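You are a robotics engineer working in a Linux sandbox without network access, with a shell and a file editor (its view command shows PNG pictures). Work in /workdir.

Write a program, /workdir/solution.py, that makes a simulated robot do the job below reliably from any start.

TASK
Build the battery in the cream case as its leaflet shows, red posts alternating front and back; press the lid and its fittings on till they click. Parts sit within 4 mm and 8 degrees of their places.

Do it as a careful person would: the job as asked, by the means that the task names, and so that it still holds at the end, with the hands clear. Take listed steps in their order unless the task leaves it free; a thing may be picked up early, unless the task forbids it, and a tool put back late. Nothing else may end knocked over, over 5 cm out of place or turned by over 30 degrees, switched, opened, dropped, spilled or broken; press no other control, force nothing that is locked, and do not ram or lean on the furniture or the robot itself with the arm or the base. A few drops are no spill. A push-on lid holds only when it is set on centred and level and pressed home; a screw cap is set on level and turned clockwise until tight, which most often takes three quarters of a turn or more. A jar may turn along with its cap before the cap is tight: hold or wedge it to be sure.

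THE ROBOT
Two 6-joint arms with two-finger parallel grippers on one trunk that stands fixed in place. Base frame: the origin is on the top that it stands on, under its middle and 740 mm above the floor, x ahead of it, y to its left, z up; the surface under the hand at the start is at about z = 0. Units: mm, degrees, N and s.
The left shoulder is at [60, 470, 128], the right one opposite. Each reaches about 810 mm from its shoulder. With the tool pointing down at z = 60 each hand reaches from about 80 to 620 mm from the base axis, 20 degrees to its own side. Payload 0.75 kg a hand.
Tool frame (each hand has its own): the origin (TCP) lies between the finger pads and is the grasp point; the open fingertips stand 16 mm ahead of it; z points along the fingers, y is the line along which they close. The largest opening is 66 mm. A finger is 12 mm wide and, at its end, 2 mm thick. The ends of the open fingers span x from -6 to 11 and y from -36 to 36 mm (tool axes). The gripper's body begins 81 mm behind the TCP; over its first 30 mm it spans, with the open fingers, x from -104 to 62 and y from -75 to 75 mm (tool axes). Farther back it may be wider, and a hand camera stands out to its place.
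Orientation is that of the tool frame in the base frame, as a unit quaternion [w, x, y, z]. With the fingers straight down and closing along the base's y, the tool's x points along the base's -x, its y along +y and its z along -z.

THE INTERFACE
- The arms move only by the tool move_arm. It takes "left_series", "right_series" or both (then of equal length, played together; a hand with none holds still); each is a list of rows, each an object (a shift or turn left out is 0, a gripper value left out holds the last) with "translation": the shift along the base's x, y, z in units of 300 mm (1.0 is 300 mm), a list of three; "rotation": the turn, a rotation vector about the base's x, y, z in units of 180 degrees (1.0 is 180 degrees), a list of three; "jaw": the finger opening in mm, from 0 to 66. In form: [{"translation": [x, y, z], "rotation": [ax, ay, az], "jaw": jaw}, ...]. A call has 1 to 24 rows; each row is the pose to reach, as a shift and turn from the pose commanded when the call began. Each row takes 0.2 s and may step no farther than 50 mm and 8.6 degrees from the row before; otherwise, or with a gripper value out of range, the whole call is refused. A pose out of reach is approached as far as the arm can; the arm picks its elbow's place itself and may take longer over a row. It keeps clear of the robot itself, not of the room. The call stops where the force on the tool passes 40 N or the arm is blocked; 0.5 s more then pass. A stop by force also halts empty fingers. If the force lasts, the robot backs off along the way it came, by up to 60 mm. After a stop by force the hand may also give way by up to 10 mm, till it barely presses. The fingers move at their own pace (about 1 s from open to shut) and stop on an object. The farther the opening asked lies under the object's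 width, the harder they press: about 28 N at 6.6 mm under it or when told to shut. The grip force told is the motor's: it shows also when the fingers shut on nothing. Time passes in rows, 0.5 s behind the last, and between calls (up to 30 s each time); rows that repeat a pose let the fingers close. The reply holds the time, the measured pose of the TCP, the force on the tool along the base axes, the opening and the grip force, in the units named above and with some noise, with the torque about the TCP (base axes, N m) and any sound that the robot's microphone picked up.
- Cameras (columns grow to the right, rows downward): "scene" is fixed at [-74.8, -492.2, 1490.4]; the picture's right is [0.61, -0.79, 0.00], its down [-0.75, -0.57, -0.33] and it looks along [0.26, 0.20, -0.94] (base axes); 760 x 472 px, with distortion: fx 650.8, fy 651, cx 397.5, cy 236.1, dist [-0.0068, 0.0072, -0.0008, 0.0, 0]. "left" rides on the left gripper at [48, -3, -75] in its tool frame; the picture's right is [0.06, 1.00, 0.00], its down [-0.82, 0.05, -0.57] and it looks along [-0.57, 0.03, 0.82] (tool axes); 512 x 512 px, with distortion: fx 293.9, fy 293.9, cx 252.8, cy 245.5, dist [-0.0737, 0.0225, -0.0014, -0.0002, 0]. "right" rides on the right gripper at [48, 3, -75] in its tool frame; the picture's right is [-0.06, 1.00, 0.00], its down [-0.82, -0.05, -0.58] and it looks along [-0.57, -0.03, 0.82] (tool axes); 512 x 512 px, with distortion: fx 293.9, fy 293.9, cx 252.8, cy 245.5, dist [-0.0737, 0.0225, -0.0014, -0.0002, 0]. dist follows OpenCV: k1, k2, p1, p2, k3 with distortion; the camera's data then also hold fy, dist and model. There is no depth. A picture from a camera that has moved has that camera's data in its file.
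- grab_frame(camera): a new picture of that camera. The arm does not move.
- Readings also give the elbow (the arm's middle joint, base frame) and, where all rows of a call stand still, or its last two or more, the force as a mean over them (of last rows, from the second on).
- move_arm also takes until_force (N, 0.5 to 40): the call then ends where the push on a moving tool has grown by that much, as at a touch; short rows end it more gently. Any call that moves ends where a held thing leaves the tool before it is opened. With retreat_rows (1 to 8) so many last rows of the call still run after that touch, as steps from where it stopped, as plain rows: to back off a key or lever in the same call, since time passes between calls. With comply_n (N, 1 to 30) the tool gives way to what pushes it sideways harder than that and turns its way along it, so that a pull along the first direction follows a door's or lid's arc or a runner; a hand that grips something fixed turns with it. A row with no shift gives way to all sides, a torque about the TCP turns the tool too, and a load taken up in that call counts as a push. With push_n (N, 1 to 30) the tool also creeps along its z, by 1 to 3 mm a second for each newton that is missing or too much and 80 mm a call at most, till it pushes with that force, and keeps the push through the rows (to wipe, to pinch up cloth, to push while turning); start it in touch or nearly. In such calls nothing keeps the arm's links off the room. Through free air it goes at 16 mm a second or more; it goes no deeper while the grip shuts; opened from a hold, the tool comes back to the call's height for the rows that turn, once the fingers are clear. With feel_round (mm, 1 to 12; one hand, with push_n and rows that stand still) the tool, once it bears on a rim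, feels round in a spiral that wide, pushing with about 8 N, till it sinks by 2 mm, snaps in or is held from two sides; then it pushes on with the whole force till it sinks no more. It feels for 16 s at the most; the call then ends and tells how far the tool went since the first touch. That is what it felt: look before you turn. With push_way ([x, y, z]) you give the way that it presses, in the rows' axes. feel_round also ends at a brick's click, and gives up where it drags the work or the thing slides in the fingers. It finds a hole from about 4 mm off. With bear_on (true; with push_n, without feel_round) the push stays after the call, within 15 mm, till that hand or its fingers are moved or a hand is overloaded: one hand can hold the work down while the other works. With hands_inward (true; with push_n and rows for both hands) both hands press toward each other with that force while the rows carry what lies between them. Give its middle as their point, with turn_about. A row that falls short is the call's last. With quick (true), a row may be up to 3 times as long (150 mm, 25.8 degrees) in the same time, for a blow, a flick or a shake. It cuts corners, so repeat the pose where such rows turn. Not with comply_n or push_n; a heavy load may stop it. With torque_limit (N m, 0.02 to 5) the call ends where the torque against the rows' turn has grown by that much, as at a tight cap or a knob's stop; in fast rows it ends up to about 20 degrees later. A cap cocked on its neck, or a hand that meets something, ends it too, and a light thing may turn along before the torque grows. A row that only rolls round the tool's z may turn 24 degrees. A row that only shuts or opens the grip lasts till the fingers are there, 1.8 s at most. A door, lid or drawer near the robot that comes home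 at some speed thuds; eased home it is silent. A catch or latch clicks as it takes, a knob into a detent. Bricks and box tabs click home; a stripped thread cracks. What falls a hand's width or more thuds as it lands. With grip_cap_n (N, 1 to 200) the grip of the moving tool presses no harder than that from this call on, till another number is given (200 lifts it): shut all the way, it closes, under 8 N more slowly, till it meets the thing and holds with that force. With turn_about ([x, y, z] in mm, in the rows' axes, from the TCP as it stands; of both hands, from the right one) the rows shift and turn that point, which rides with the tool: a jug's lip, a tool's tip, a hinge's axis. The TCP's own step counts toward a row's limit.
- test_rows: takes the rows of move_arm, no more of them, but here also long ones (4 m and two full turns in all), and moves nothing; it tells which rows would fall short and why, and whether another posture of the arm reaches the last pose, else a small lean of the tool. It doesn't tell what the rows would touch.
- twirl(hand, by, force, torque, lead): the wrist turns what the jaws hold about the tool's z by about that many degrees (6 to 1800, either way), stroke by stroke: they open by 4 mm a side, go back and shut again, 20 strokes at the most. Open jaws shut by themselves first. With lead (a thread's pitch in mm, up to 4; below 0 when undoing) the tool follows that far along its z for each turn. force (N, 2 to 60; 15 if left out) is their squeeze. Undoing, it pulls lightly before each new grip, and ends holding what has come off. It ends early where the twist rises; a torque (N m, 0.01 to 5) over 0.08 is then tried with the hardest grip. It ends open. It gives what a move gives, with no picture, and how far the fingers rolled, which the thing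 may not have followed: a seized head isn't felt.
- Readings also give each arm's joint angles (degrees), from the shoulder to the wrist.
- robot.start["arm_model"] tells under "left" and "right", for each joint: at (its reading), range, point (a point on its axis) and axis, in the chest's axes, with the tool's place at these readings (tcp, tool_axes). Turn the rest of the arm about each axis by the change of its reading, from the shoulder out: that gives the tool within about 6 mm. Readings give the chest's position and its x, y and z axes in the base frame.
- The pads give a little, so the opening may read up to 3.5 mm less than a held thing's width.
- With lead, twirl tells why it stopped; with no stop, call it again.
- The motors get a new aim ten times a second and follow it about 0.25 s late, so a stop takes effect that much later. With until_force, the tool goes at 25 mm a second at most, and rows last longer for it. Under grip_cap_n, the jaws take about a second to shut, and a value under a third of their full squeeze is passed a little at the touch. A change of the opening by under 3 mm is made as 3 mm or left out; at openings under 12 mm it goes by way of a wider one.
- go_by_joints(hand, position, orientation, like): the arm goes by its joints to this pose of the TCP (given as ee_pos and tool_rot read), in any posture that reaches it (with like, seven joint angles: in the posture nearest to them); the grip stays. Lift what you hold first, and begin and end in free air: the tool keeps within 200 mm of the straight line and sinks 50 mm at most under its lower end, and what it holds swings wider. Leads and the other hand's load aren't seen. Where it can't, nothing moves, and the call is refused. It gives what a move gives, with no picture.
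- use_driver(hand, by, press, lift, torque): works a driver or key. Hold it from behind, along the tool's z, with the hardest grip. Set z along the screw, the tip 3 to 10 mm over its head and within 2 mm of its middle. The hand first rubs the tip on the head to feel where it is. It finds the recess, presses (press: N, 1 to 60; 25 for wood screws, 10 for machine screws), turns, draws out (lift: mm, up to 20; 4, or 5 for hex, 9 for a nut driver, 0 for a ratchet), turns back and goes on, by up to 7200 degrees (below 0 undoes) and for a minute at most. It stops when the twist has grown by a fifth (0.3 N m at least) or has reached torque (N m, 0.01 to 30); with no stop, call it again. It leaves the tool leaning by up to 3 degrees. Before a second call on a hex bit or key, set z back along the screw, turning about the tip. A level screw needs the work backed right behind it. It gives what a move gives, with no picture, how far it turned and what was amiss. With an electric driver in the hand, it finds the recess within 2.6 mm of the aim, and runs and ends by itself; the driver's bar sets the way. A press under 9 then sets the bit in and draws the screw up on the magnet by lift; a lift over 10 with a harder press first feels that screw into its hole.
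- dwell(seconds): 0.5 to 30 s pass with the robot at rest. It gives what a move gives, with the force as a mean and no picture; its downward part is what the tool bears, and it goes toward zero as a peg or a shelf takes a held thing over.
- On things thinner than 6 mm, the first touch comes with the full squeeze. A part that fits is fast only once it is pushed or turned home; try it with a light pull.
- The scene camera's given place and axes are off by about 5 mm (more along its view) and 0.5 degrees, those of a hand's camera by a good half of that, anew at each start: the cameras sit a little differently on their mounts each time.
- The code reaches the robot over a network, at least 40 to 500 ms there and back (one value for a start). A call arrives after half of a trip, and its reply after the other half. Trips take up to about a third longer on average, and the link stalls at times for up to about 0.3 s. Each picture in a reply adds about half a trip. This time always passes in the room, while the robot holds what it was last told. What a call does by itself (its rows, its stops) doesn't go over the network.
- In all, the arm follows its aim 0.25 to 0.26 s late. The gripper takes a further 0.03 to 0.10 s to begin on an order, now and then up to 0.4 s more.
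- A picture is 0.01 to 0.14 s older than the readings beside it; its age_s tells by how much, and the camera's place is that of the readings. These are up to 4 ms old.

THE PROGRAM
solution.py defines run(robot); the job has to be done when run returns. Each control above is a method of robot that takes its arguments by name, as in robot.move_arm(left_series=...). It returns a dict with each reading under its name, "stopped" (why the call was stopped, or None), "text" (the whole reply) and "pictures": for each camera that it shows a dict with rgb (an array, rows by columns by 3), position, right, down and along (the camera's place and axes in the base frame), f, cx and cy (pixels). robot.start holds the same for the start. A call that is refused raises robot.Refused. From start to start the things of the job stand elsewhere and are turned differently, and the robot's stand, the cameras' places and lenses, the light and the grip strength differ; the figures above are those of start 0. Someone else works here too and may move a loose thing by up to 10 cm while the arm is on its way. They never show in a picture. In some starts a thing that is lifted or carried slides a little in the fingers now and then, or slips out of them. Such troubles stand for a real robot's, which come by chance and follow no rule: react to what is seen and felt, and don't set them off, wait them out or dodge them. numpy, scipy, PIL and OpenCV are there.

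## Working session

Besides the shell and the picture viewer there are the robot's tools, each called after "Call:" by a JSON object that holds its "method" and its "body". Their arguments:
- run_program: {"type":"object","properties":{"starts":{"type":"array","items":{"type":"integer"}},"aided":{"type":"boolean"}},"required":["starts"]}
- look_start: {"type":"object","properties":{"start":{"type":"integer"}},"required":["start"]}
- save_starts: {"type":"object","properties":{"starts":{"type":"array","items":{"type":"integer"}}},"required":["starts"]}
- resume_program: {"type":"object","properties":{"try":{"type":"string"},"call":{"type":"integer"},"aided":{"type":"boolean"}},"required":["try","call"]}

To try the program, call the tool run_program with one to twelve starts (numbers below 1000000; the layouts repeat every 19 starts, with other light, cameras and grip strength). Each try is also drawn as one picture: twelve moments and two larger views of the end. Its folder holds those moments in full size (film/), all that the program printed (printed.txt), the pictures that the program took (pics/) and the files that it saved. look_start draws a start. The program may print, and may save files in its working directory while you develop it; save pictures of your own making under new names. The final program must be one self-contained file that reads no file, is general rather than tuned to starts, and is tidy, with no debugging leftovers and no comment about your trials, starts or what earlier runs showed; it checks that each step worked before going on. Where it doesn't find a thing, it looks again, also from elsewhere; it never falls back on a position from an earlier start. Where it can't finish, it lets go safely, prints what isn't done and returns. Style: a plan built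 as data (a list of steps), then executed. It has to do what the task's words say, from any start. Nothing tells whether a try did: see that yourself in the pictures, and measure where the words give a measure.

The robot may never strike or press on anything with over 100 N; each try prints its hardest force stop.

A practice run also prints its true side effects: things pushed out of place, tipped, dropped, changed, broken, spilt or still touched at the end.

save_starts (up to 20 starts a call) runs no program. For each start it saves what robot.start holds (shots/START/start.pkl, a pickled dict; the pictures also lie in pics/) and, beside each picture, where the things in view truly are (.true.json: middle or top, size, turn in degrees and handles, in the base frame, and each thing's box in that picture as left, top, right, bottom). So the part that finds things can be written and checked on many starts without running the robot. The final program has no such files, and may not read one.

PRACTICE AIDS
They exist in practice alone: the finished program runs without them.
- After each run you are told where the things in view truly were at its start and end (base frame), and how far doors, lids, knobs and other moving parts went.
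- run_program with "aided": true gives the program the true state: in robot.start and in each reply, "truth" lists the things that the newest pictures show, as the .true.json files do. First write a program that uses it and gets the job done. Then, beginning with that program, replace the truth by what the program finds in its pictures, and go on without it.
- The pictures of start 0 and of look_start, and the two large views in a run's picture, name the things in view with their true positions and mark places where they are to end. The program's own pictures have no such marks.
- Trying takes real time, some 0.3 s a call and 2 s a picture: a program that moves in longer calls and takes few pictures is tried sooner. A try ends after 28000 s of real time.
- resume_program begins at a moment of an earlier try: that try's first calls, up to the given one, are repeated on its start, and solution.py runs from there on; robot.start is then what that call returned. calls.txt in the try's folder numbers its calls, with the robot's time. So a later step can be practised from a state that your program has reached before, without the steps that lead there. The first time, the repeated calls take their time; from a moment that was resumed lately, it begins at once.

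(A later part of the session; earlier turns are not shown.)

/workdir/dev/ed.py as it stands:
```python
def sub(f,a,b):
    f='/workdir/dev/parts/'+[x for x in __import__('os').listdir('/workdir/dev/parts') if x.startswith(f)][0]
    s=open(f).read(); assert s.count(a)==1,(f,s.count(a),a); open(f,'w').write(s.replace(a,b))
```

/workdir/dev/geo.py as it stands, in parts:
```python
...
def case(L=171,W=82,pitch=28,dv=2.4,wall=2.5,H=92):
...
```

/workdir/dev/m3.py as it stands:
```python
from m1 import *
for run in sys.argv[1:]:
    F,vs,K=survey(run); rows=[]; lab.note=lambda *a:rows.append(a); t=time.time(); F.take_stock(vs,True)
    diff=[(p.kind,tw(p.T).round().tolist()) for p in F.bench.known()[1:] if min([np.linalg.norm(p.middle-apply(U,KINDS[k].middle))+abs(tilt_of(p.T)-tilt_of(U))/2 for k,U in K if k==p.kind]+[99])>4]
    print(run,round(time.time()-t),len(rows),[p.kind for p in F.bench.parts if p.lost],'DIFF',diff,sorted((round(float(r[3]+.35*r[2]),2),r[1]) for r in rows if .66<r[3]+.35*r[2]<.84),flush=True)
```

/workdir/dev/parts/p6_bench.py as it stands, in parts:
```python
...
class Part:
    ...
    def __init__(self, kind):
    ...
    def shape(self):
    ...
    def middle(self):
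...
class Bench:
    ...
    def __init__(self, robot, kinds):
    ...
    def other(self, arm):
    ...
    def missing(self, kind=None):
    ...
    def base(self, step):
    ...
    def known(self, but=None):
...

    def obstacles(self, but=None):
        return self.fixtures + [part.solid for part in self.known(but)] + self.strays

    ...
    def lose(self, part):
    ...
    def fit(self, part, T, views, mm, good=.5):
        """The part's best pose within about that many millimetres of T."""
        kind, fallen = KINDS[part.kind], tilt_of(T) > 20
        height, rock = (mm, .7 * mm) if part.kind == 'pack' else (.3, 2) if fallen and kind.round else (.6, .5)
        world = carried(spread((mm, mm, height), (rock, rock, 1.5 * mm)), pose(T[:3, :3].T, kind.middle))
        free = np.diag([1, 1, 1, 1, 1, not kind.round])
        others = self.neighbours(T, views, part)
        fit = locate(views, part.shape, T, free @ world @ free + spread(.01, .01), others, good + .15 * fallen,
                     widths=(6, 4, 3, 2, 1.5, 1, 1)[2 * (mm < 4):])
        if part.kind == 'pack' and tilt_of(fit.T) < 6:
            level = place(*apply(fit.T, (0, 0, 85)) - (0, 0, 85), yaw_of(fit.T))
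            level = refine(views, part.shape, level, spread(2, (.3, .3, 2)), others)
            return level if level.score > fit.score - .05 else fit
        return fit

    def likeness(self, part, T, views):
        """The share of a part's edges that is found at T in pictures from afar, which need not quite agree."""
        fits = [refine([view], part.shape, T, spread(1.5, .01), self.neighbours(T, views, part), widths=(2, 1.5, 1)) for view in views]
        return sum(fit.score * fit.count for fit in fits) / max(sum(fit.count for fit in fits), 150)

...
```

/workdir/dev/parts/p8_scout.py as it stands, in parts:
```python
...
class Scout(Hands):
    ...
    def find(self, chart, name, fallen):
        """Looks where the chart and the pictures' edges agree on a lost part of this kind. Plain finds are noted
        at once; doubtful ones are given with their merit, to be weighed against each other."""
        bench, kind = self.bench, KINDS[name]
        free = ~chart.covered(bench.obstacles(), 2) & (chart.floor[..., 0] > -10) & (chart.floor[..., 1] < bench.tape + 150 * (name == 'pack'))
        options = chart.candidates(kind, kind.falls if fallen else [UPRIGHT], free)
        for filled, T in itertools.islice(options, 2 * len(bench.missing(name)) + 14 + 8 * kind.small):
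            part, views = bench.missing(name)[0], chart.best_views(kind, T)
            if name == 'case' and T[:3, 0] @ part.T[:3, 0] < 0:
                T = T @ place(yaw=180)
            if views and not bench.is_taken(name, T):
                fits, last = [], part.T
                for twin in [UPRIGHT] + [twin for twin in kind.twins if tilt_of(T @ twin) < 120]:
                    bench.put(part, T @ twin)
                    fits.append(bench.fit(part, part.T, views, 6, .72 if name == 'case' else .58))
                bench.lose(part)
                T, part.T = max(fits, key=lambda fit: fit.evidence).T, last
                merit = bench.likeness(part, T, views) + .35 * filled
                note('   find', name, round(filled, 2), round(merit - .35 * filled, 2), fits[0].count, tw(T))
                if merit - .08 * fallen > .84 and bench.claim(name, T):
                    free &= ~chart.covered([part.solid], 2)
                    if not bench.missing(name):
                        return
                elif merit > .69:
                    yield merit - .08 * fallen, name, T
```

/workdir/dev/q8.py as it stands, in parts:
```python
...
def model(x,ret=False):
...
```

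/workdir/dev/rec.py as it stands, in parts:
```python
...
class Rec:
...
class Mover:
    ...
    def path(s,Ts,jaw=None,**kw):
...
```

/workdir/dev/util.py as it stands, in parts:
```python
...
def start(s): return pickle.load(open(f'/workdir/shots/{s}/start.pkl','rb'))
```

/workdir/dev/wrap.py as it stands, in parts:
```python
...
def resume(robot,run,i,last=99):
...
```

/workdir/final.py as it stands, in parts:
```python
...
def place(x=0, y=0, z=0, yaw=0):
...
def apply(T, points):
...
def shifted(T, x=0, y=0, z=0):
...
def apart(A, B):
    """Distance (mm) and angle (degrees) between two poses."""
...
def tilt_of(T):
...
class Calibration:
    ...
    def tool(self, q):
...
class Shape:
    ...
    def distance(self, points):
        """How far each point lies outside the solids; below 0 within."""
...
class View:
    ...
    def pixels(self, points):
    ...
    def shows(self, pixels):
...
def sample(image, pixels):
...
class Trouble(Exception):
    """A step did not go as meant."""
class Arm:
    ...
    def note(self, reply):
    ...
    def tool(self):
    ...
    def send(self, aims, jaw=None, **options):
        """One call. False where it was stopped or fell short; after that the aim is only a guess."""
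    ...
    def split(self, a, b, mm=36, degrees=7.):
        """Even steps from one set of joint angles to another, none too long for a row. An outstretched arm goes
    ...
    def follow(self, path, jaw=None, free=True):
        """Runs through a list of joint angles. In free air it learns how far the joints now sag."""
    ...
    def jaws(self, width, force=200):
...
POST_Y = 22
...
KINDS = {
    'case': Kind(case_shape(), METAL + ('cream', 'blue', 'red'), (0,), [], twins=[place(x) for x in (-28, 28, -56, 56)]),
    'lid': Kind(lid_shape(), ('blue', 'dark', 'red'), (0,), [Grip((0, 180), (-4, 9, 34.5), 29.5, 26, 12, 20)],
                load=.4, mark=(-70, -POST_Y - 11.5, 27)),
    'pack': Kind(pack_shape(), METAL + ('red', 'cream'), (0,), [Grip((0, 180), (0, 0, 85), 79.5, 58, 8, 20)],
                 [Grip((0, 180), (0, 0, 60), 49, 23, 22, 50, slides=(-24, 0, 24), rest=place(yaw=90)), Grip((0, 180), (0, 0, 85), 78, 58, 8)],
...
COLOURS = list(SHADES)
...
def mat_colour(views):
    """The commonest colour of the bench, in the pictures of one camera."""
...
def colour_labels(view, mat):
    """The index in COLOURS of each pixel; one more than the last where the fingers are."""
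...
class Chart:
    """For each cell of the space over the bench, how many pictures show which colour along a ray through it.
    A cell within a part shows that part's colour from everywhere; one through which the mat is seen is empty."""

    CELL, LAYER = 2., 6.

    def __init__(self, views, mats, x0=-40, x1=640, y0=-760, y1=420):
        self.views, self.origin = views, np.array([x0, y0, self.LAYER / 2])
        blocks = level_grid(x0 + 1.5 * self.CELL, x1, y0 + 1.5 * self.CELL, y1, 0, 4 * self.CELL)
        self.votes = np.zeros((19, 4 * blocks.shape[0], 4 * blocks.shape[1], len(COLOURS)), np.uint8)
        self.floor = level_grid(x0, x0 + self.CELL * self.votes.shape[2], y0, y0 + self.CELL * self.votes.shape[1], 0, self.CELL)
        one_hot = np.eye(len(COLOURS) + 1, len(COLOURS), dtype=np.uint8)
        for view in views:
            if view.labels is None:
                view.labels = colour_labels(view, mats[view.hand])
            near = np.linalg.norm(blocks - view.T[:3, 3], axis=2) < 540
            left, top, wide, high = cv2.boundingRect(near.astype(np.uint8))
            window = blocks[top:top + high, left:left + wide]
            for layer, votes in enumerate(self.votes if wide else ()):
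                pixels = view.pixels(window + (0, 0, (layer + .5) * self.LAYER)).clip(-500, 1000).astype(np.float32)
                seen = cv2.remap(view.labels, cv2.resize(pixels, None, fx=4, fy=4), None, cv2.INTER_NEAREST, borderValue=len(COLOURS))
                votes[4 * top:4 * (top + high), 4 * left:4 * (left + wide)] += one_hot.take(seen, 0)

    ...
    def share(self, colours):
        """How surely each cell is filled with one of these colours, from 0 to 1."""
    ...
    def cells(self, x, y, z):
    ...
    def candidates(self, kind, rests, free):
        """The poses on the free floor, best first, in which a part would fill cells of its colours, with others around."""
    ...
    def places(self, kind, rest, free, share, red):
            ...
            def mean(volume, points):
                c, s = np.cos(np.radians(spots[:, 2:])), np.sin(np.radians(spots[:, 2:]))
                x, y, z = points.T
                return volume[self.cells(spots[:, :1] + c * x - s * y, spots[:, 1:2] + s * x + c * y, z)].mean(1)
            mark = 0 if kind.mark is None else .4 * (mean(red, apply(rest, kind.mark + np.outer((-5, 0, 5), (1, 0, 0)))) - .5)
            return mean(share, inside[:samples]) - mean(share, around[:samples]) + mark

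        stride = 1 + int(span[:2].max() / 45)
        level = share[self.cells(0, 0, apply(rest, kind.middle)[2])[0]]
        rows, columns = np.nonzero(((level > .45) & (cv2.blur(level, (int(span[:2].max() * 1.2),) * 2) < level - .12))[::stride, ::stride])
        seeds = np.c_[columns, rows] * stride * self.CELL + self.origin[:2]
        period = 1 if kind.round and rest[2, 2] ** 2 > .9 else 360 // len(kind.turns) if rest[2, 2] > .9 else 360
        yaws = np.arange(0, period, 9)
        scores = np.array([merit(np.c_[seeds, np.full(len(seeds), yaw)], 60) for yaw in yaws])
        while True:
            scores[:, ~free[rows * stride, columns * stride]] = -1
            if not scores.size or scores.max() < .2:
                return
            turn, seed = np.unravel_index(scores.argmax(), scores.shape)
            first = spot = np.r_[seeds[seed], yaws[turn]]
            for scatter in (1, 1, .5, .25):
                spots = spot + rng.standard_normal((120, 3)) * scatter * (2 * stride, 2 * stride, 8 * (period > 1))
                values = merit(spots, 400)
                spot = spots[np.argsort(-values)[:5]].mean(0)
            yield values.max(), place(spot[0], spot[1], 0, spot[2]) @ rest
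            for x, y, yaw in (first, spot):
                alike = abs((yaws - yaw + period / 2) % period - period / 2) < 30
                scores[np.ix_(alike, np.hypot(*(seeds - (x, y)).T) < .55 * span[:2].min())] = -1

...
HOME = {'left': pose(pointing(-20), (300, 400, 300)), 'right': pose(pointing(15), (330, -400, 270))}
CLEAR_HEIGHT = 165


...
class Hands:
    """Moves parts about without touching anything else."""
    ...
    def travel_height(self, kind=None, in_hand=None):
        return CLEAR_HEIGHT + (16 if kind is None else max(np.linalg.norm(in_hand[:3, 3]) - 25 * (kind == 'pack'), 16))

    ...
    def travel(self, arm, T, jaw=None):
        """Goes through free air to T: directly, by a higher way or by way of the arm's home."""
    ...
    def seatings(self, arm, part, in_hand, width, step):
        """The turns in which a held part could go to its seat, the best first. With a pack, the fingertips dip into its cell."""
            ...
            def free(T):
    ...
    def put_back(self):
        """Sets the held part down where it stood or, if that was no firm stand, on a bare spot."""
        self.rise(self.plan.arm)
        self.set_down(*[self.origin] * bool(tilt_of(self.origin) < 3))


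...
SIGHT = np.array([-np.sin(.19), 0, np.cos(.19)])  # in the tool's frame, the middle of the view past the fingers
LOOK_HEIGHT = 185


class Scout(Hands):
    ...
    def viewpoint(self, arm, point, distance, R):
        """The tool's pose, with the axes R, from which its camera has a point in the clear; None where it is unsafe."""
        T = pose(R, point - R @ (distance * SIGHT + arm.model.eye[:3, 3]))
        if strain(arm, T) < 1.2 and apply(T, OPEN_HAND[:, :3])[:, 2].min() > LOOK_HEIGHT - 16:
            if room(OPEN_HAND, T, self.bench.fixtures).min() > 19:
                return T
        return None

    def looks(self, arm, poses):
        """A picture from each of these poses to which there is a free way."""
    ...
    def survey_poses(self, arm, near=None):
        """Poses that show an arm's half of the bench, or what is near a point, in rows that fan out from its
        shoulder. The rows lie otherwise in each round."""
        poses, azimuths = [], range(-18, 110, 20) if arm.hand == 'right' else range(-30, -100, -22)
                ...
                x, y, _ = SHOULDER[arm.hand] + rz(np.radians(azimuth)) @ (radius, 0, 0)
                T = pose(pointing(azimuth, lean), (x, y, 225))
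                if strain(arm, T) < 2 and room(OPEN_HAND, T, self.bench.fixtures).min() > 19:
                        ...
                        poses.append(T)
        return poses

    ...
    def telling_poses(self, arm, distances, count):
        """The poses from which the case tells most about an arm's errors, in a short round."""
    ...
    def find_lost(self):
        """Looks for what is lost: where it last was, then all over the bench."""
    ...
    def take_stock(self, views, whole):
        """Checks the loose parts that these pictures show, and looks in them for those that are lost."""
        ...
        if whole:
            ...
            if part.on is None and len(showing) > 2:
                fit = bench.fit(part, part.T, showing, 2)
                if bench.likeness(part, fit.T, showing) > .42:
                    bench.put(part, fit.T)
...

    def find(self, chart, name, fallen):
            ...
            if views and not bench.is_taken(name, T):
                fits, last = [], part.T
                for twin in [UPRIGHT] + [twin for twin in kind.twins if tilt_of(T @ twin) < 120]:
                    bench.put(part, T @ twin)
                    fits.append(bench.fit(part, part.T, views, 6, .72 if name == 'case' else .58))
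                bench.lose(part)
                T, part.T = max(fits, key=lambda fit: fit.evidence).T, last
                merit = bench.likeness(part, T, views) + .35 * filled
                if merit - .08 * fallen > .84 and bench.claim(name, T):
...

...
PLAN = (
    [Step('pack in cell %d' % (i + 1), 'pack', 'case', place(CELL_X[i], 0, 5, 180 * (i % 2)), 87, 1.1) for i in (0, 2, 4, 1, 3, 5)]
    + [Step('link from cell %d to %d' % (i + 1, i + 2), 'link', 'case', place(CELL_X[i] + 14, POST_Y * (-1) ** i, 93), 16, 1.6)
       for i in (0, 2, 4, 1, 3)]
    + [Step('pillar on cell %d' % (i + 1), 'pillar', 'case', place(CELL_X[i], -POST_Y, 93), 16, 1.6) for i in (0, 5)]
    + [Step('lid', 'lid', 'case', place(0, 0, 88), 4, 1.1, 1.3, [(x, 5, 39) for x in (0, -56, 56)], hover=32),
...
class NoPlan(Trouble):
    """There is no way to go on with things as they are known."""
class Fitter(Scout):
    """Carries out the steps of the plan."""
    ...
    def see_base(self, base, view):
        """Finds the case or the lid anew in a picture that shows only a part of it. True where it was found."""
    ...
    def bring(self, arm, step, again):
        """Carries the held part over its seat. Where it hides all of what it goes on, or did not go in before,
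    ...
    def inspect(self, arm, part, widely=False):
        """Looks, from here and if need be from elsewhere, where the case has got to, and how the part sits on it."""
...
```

```bash
cd /workdir/dev; cp -r parts parts_v43; cat > e110.py <<'E'
from ed import sub
# ceiling
sub('p6_','''    def obstacles(self, but=None):''','''    def is_by_case(self, point, within):
        return self.case.shape.distance(apply(inv(self.case.T), [(*point[:2], 50)]))[0] < within

    def ceiling(self, but=None):
        """The height above which all is free. A pack that was lost near the case may stand on its rim."""
        tops = [apply(part.T, KINDS[part.kind].points)[:, 2].max() for part in self.known(but)]
        tops += [195 for part in self.missing('pack') if part.T is not None and self.is_by_case(part.middle, 60)]
        return max(tops + [145]) + 20

    def obstacles(self, but=None):''')
sub('p7','CLEAR_HEIGHT = 165\n','')
sub('p7','return CLEAR_HEIGHT + (16','return self.bench.ceiling(self.held) + (16')
sub('p8','LOOK_HEIGHT = 185\n','')
sub('p8','> LOOK_HEIGHT - 16:','> self.bench.ceiling() + 4:')
sub('p8','(x, y, 225))','(x, y, max(self.bench.ceiling() + 20, 225)))')
sub('p7','bool(tilt_of(self.origin) < 3))','bool(tilt_of(self.origin) < 3 and self.origin[2, 3] < 20))')
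# chart at a level
sub('p6a','''    """For each cell of the space over the bench,''','''    """For each cell of the space over a floor,''')
sub('p6a','def __init__(self, views, mats, x0=-40, x1=640, y0=-760, y1=420):\n        self.views, self.origin = views,','def __init__(self, views, mats, x0=-40, x1=640, y0=-760, y1=420, level=0):\n        self.views, self.level, self.origin = views, level,')
sub('p6a','y1, 0, 4 * self.CELL)','y1, level, 4 * self.CELL)')
sub('p6a','self.votes.shape[1], 0, self.CELL)','self.votes.shape[1], level, self.CELL)')
sub('p6a','place(spot[0], spot[1], 0, spot[2])','place(spot[0], spot[1], self.level, spot[2])')
sub('p6a','''        level = share[self.cells(0, 0, apply(rest, kind.middle)[2])[0]]
        rows, columns = np.nonzero(((level > .45) & (cv2.blur(level, (int(span[:2].max() * 1.2),) * 2) < level - .12))[::stride, ::stride])''',
'''        layer = share[self.cells(0, 0, apply(rest, kind.middle)[2])[0]]
        rows, columns = np.nonzero(((layer > .45) & (cv2.blur(layer, (int(span[:2].max() * 1.2),) * 2) < layer - .12))[::stride, ::stride])''')
sub('p6_','''        height, rock = (mm, .7 * mm) if part.kind == 'pack' else (.3, 2) if fallen and kind.round else (.6, .5)
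''','''        height, rock = (mm, .7 * mm) if part.kind == 'pack' else (.3, 2) if fallen and kind.round else (.6, .5)
        if apply(T, kind.middle)[2] > 75:
            height, rock = mm, (1 + kind.small) * mm
''')
sub('p6_','''    def likeness(self''','''    def fit_twins(self, part, T, views, mm):
        """The best of the part's poses near T and near those that look much alike."""
        fits, last = [], part.T
        for twin in [UPRIGHT] + [twin for twin in KINDS[part.kind].twins if tilt_of(T @ twin) < 120]:
            self.put(part, T @ twin)
            fits.append(self.fit(part, part.T, views, mm, .72 if part is self.case else .58))
        self.lose(part)
        part.T = last
        return max(fits, key=lambda fit: fit.evidence)

    def likeness(self''')
sub('p8','''                fits, last = [], part.T
                for twin in [UPRIGHT] + [twin for twin in kind.twins if tilt_of(T @ twin) < 120]:
                    bench.put(part, T @ twin)
                    fits.append(bench.fit(part, part.T, views, 6, .72 if name == 'case' else .58))
                bench.lose(part)
                T, part.T = max(fits, key=lambda fit: fit.evidence).T, last
''','''                T = bench.fit_twins(part, T, views, 6).T
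''')
sub('p8','fits[0].count, tw(T))','tw(T))')
sub('p8','''                fit = bench.fit(part, part.T, showing, 2)
''','''                fit = (bench.fit_twins if part is bench.case else bench.fit)(part, part.T, showing, 2)
''')
E
python3 e110.py; grep -n "def look_round" -A62 parts/p8*
```

```text
155:    def look_round(self, near=None):
156-        """Takes stock anew near a point, or of the whole bench."""
157-        self.rounds += 1
158-        arms = [self.bench.left] * bool(near is None or near[1] > 0) + [self.bench.right]
159-        views = [view for arm in arms for view in self.looks(arm, self.survey_poses(arm, near))]
160-        self.take_stock(views, near is None)
161-
162-    def find_lost(self):
163-        """Looks for what is lost: where it last was, then all over the bench."""
164-        for part in self.bench.missing():
165-            if part.lost and part.T is not None:
166-                self.look_round(part.T[:3, 3])
167-        for _ in range(2):
168-            if self.bench.missing():
169-                self.look_round()
170-
171-    def take_stock(self, views, whole):
172-        """Checks the loose parts that these pictures show, and looks in them for those that are lost."""
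173-        bench, chart = self.bench, Chart(views, self.mats)
174-        if whole:
175-            bench.measure(chart)
176-        for part in bench.known():
177-            showing = chart.best_views(KINDS[part.kind], part.T, within=520)
178-            if part.on is None and len(showing) > 2:
179-                fit = (bench.fit_twins if part is bench.case else bench.fit)(part, part.T, showing, 2)
180-                if bench.likeness(part, fit.T, showing) > .42:
181-                    bench.put(part, fit.T)
182-                elif fit.count > 140:
183-                    note('stock: lost', part.kind, fit.score, fit.count)
184-                    bench.lose(part)
185-        finds = [find for fallen in (False, True) for name in KINDS if bench.missing(name) for find in self.find(chart, name, fallen)]
186-        for _, name, T in sorted(finds, key=lambda find: -find[0]):
187-            bench.claim(name, T)
188-        if whole:
189-            bench.measure(chart)
190-        bench.note_strays(chart)
191-
192-    def find(self, chart, name, fallen):
193-        """Looks where the chart and the pictures' edges agree on a lost part of this kind. Plain finds are noted
194-        at once; doubtful ones are given with their merit, to be weighed against each other."""
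195-        bench, kind = self.bench, KINDS[name]
196-        free = ~chart.covered(bench.obstacles(), 2) & (chart.floor[..., 0] > -10) & (chart.floor[..., 1] < bench.tape + 150 * (name == 'pack'))
197-        options = chart.candidates(kind, kind.falls if fallen else [UPRIGHT], free)
198-        for filled, T in itertools.islice(options, 2 * len(bench.missing(name)) + 14 + 8 * kind.small):
199-            part, views = bench.missing(name)[0], chart.best_views(kind, T)
200-            if name == 'case' and T[:3, 0] @ part.T[:3, 0] < 0:
201-                T = T @ place(yaw=180)
202-            if views and not bench.is_taken(name, T):
203-                T = bench.fit_twins(part, T, views, 6).T
204-                merit = bench.likeness(part, T, views) + .35 * filled
205-                note('   find', name, round(filled, 2), round(merit - .35 * filled, 2), tw(T))
206-                if merit - .08 * fallen > .84 and bench.claim(name, T):
207-                    free &= ~chart.covered([part.solid], 2)
208-                    if not bench.missing(name):
209-                        return
210-                elif merit > .69:
211-                    yield merit - .08 * fallen, name, T
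```

```bash
cd /workdir/dev; cat > e111.py <<'E'
from ed import sub
sub('p6_','''    def fit_twins(self, part, T, views, mm):
        """The best of the part's poses near T and near those that look much alike."""
''','''    def judge(self, part, T, views, mm):
        """The part's best pose near T or near one that looks much alike, and its likeness there. It is left lost."""
''')
sub('p6_','''        self.lose(part)
        part.T = last
        return max(fits, key=lambda fit: fit.evidence)
''','''        self.put(part, max(fits, key=lambda fit: fit.evidence).T)
        found, part.T = (part.T, self.likeness(part, part.T, views)), last
        self.lose(part)
        return found
''')
sub('p8','''                T = bench.fit_twins(part, T, views, 6).T
                merit = bench.likeness(part, T, views) + .35 * filled
''','''                T, likeness = bench.judge(part, T, views, 6)
                merit = likeness + .35 * filled
''')
sub('p8','''                fit = (bench.fit_twins if part is bench.case else bench.fit)(part, part.T, showing, 2)
''','''                if part is bench.case:
                    bench.put(part, bench.judge(part, part.T, showing, 2)[0])
                fit = bench.fit(part, part.T, showing, 2)
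''')
sub('p8','''        """Takes stock anew near a point, or of the whole bench."""
        self.rounds += 1
        arms = [self.bench.left] * bool(near is None or near[1] > 0) + [self.bench.right]
        views = [view for arm in arms for view in self.looks(arm, self.survey_poses(arm, near))]
        self.take_stock(views, near is None)
''','''        """Takes stock anew near a point, or of the whole bench."""
        self.rounds += 1
        bench, on_case = self.bench, not self.bench.case.lost and (near is None or self.bench.is_by_case(near, 60))
        arms = [bench.left] * bool(near is None or near[1] > 0) + [bench.right]
        views = [view for arm in arms for view in self.looks(arm, self.survey_poses(arm, near))]
        if on_case:
            views += self.looks(bench.right, self.telling_poses(bench.right, (220, 260, 300), 8))
        self.take_stock(views, near is None, on_case)
''')
sub('p8','def take_stock(self, views, whole):','def take_stock(self, views, whole, on_case=False):')
sub('p8','''        finds = [find for fallen in (False, True) for name in KINDS if bench.missing(name) for find in self.find(chart, name, fallen)]
''','''        x, y, _ = bench.case.middle
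        top = [Chart(views, self.mats, x - 140, x + 140, y - 140, y + 140, 115 if bench.lid.on else 92)] if on_case else []
        finds = [find for floor in [chart] + top for fallen in (False, True) for name in KINDS if bench.missing(name)
                 for find in self.find(floor, name, fallen)]
''')
sub('p8','''        options = chart.candidates(kind, kind.falls if fallen else [UPRIGHT], free)
''','''        rests = [shifted(rest, z=lift) for rest in (kind.falls if fallen else [UPRIGHT]) for lift in ((0, 12) if chart.level else (0,))]
        options = chart.candidates(kind, rests, free)
''')
sub('p8','14 + 8 * kind.small)','14 + 8 * kind.small + 16 * bool(chart.level))')
# see_base
sub('p9','''        """Finds the case or the lid anew in a picture that shows only a part of it. True where it was found."""''',
'''        """Finds the case or the lid anew in a picture that shows only a part of it. True where it was found.
        One that has moved far counts as not found, since it might be taken one cell off."""''')
sub('p9','''        if fit.count > 25 and fit.score > .45:
''','''        moved, turned = apart(base.T, fit.T)
        if fit.count > 25 and fit.score > .45 and moved + 1.5 * turned < 5:
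''')
sub('p9','''            if not parts:
                raise NoPlan('no %s is to be found' % step.kind)
''','''            parts = [part for part in parts if part.middle[2] > 75] or parts
            if not parts:
                raise NoPlan('no %s is to be found' % step.kind)
''')
sub('p9','''        seat = seatings[0][1]
''','''        seat = part.seat = seatings[0][1]
''')
sub('p9','seat = self.held.seat = self.bring(','seat = self.bring(')
sub('p9','[:2, 3]) > 10:','[:2, 3]) > 25:')
E
python3 e111.py; grep -h "stock: lost case\|find case" ../runs/04*/notes.txt | head; python3 - <<'E'
import glob,re
n=0;bad=[]
for f in sorted(glob.glob('/workdir/runs/04*/notes.txt')):
    seq=[];last=None
    for l in list(open(f))+['0 0 STEP']:
        w=l.split()
        if len(w)<3: continue
        if w[2]=='base': last=(float(w[3]),int(w[4]))
        elif w[2]=='inspect': seq.append(last)
        elif seq:
            n+=1
            if not any(s>.45 and c>(30 if s>.7 else 60) for s,c in seq): bad.append((f.split('/')[3],w[0],seq))
            seq=[]
print(n,bad)
E
```

```text
 357  567    find case 0.29 0.28 1901 [ 261.09   16.75    1.1    -0.92    0.06 -124.24]
 357  567    find case 0.26 0.17 1903 [ 292.28   -1.66    0.17    0.22   -0.69 -129.72]
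 357  567    find case 0.22 0.88 1853 [274.77 -40.81   3.21   0.71  -3.36 145.8 ]
610 []
```

```bash
cd /workdir/dev; cat > m8.py <<'E'
from show import *
import glob
out=[]
for r in sorted(glob.glob('/workdir/runs/04[23]*')):
    run=r.split('/')[-1]
    if not os.path.exists(r+'/rgb00.bin'): continue
    try: V=views(run)
    except Exception as e: print(run,e); continue
    step=-1; row=[]
    for l in open(r+'/notes.txt'):
        w=l.split()
        if len(w)>3 and w[2]=='STEP': step=int(w[3])
        if len(w)>3 and w[2]=='inspect' and 0<=step<6:
            v=V[int(w[0])]; case=v.parts[0][1]; lb=colour_labels(v,mat_colour([v])); res=[]
            for turn in (0,180):
                ring=np.array([(6*np.cos(a),-POST_Y+6*np.sin(a),86) for a in np.arange(0,6.2,.4)])
                px=v.pixels(apply(case@PLAN[step].seat@place(yaw=turn),ring)); ok=v.shows(px)
                u=px[ok].round().astype(int); res.append(int((lb[u[:,1],u[:,0]]==COLOURS.index('red')).sum()))
                if not turn: res.append(int(ok.sum()))
            row.append('%d/%d:%d'%tuple(res))
    print(run,*row,flush=True)
E
python3 m8.py
```

```text
042_start57 13/16:0 11/16:0 12/16:0 9/16:0 13/16:0 9/16:0
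042_start58 12/16:0 12/16:0 14/16:0 12/16:0 11/16:0 12/16:0
042_start59 11/16:0 13/16:0 12/16:0 12/16:0 11/16:0 11/16:0
042_start60 12/16:0 12/16:0 12/16:0 13/16:0 13/16:0 12/16:0 11/16:0
042_start65 12/16:0 12/16:0 12/16:0 12/16:0 12/16:0 12/16:0 15/16:0 11/16:0
042_start70 13/16:0 13/16:0 12/16:0 14/16:0 16/16:0 14/16:0 13/16:0 14/16:0 11/16:0 12/16:0 13/16:0 10/16:0 12/16:0
042_start73 7/16:0 12/16:0 10/16:0 11/16:0 12/16:0 11/16:0 12/16:0
042_start74 12/16:0 12/16:0 12/16:0 11/16:0 11/16:0 12/16:0 12/16:0
042_start75 12/16:0 12/16:0 15/16:0 10/16:0 11/16:0 11/16:0 11/16:0
042_start82 11/16:0 11/16:0 11/16:0 12/16:0 12/16:0 12/16:0 12/16:0 12/16:0
042_start87
042_start91 12/16:0 13/16:0 8/16:0 11/16:0 11/16:0 12/16:0
043_start62 12/16:0 12/16:0 12/16:0 12/16:0 12/16:0 13/16:0 9/16:0 12/16:0 15/16:0 11/16:0 9/16:0 11/16:0
043_start64 13/16:0 12/16:0 12/16:0 12/16:0 11/16:0 12/16:0 12/16:0
043_start66 12/16:0 12/16:0 12/16:0 12/16:0 12/16:0 11/16:0
043_start67 13/16:0 12/16:0 11/16:0 12/16:0 12/16:0 12/16:0
043_start69 12/16:0 11/16:0 12/16:0 10/16:0 12/16:0 12/16:0
043_start71 12/16:0 11/16:0 11/16:0 12/16:0 11/16:0 12/16:0
043_start76 12/16:0 9/16:0 13/16:0 12/16:0 15/16:0 13/16:0
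043_start77 11/16:0 11/16:0 11/16:0 12/16:0 11/16:0 14/16:0 12/16:0
043_start78 0/16:0 0/16:0 0/16:0 6/16:0 13/16:0 12/16:0 5/16:0 11/16:0 8/16:0 10/16:0 11/16:0 6/16:0 12/16:0
043_start87 11/16:0 12/16:0 12/16:0 12/16:0 12/16:0 12/16:0
```

```bash
cd /workdir/dev; cat > e112.py <<'E'
from ed import sub
sub('p6a','''class Chart:''','''def red_share(view, mat, T):
    """How much of the collar that is to be red on a pack at T is red in the picture."""
    collar = [(6 * np.cos(a), 6 * np.sin(a) - POST_Y, 86) for a in np.arange(0, 6.2, .4)]
    return sample(np.uint8(colour_labels(view, mat) == COLOURS.index('red')), view.pixels(apply(T, collar))).mean()


class Chart:''')
sub('p9','''    def inspect(self, arm, part, widely=False):
        """Looks, from here and if need be from elsewhere, where the case has got to, and how the part sits on it."""
''','''    def inspect(self, arm, part, widely=False, again=False):
        """Looks, from here and if need be from elsewhere, where the case has got to, and how the part sits on it.
        A pack is judged by its red post."""
''')
sub('p9','''        bench, kind, views = self.bench, KINDS[part.kind], []
''','''        bench, kind, views, found = self.bench, KINDS[part.kind], [], False
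''')
sub('p9','''            found = self.see_base(bench.lid''','''            found |= self.see_base(bench.lid''')
sub('p9','''            note('  inspect''','''            if part.kind == 'pack':
                fit.score = red_share(view, self.mats[arm.hand], part.T)
            note('  inspect''')
sub('p9','''            raise Trouble('the %s cannot be looked at' % part.kind)
        return fit
''','''            raise Trouble('the %s cannot be looked at' % part.kind)
        if found or again:
            return fit
        bench.lose(bench.case)
        self.find_lost()
        return self.inspect(arm, part, widely, True)
''')
sub('p7','''chosen, found, parts = [], [], [other.solid for other in self.bench.known(part)]''','''chosen, found, parts = [], [], [other.solid for other in self.bench.known(part) + [self.bench.case]]''')
E
python3 e112.py; cat >> wrap.py <<'E'
def over(robot,steps,last=99,start=None):
    """lets go of the part of each of these steps once, over the case"""
    todo=list(steps); rng=np.random.default_rng(int(abs(robot.start['right_ee_pos'][0])*10)+len(steps)); bring=lab.Fitter.bring; travel=lab.Hands.travel; S={'on':False}
    def bring2(self,arm,step,again):
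        S['on']=lab.PLAN.index(step) in todo; S['i']=lab.PLAN.index(step)
        try: return bring(self,arm,step,again)
        finally: S['on']=False
    def travel2(self,arm,T,jaw=None):
        if not S['on'] or not self.bench.is_by_case(T[:3,3],5): return travel(self,arm,T,jaw)
        S['on']=False; todo.remove(S['i']); follow=arm.follow
        def follow2(path,jaw=None,free=True):
            del arm.follow
            k=rng.choice([i for i,q in enumerate(path) if self.bench.is_by_case(arm.model.tool(q)[:3,3],12)]); j=max(k-1,0); note('DROP',self.held.kind,k,len(path))
            if j: follow(path[:j])
            follow(path[j:k+1],min(arm.width+12,66)); arm.send([arm.aim]*2); arm.jaws(0); return False
        arm.follow=follow2
        return travel(self,arm,T,jaw)
    co=lab.Fitter.carry_out
    def co2(self,step):
        if lab.PLAN.index(step)>last: raise lab.Trouble('enough')
        return co(self,step)
    lab.Fitter.bring=bring2; lab.Hands.travel=travel2; lab.Fitter.carry_out=co2; Rec.calls=2200; Rec.wall=5000
    resume(robot,*start) if start else run(robot)
E
cat rec.py | head -60; python3 build.py dev "wrap.over(robot,range(6),5)"; python3 m3.py 043_start71
```

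```text
import pickle,time,numpy as np
from kin import *
class Abort(Exception): pass
class Rec:
    now=None; calls=2200; wall=4500
    def __init__(s,robot,verbose=True):
        s.r=robot; s.start=robot.start; s.Refused=robot.Refused; s.f=open('log.pkl','wb'); s.n=0; s.last=robot.start; s.v=verbose
        s.k=0; s.t0=time.time(); s.c=0; s.b=open('rgb00.bin','wb'); s.dump('start',{},robot.start); Rec.now=s
    def dump(s,name,kw,r):
        r=dict(r); P={}
        for c,p in r.get('pictures',{}).items():
            if s.b.tell()>32e6: s.c+=1; s.b=open('rgb%02d.bin'%s.c,'wb')
            P[c]=dict(p,rgb=(s.c,s.b.tell(),p['rgb'].shape)); s.b.write(np.ascontiguousarray(p['rgb'],np.uint8).tobytes()); s.b.flush()
        r['pictures']=P; pickle.dump((name,kw,r),s.f); s.f.flush()
    def __getstate__(s): return {}
    def __setstate__(s,d): pass
    def __getattr__(s,name):
        if name.startswith('__'): raise AttributeError(name)
        def f(**kw):
            s.k+=1
            if s.k>Rec.calls or time.time()-s.t0>Rec.wall: raise Abort('guard')
            r=getattr(s.r,name)(**kw); s.n+=1
            if 'time' in r: s.last=r
            s.dump(name,kw,r)
            return r
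        return f
def load(path):
    out=[]
    with open(path,'rb') as f:
        while True:
            try: out.append(pickle.load(f))
            except (EOFError,pickle.UnpicklingError): break
    import os
    M={}
    for n,k,r in out:
        for p in r.get('pictures',{}).values():
            if len(p['rgb'])==3:
                c,o,sh=p['rgb']; b=os.path.dirname(path)+'/rgb%02d.bin'%c
                if os.path.exists(b):
                    if c not in M: M[c]=np.memmap(b,np.uint8,'r')
                    p['rgb']=np.asarray(M[c][o:o+int(np.prod(sh))]).reshape(sh)
    return out
class Mover:
    def __init__(s,rb,h): s.rb=rb; s.h=h; s.cmd=Tof(rb.start,h)
    def joints(s,T):
        r=s.rb.go_by_joints(hand=s.h,position=[float(v) for v in T[:3,3]],orientation=quat(T[:3,:3])); s.cmd=T.copy(); return r
    def path(s,Ts,jaw=None,**kw):
        rows=[]
        for T in Ts:
            row={'translation':[float(v) for v in (T[:3,3]-s.cmd[:3,3])/300],'rotation':[float(v) for v in Rot.from_matrix(T[:3,:3]@s.cmd[:3,:3].T).as_rotvec()/np.pi]}
            if jaw is not None: row['jaw']=float(jaw)
            rows.append(row)
        r=s.rb.move_arm(**{s.h+'_series':rows},**kw); s.cmd=Ts[-1].copy(); return r
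    def line(s,T,step=45,hold=0,**kw):
        A=s.cmd; rv=Rot.from_matrix(T[:3,:3]@A[:3,:3].T).as_rotvec(); d=T[:3,3]-A[:3,3]
        n=max(1,int(np.ceil(max(np.linalg.norm(d)/step,np.degrees(np.linalg.norm(rv))/8.4))))
        Ts=[pose(Rot.from_rotvec(rv*i/n).as_matrix()@A[:3,:3],A[:3,3]+d*i/n) for i in range(1,n+1)]+[T]*hold
        for i in range(0,len(Ts),24):
            r=s.path(Ts[i:i+24],**kw)
            if r['stopped']: break
043_start71 62 82 [] DIFF [] [(0.77, 'pack'), (0.81, 'pillar'), (0.83, 'pillar')]
```

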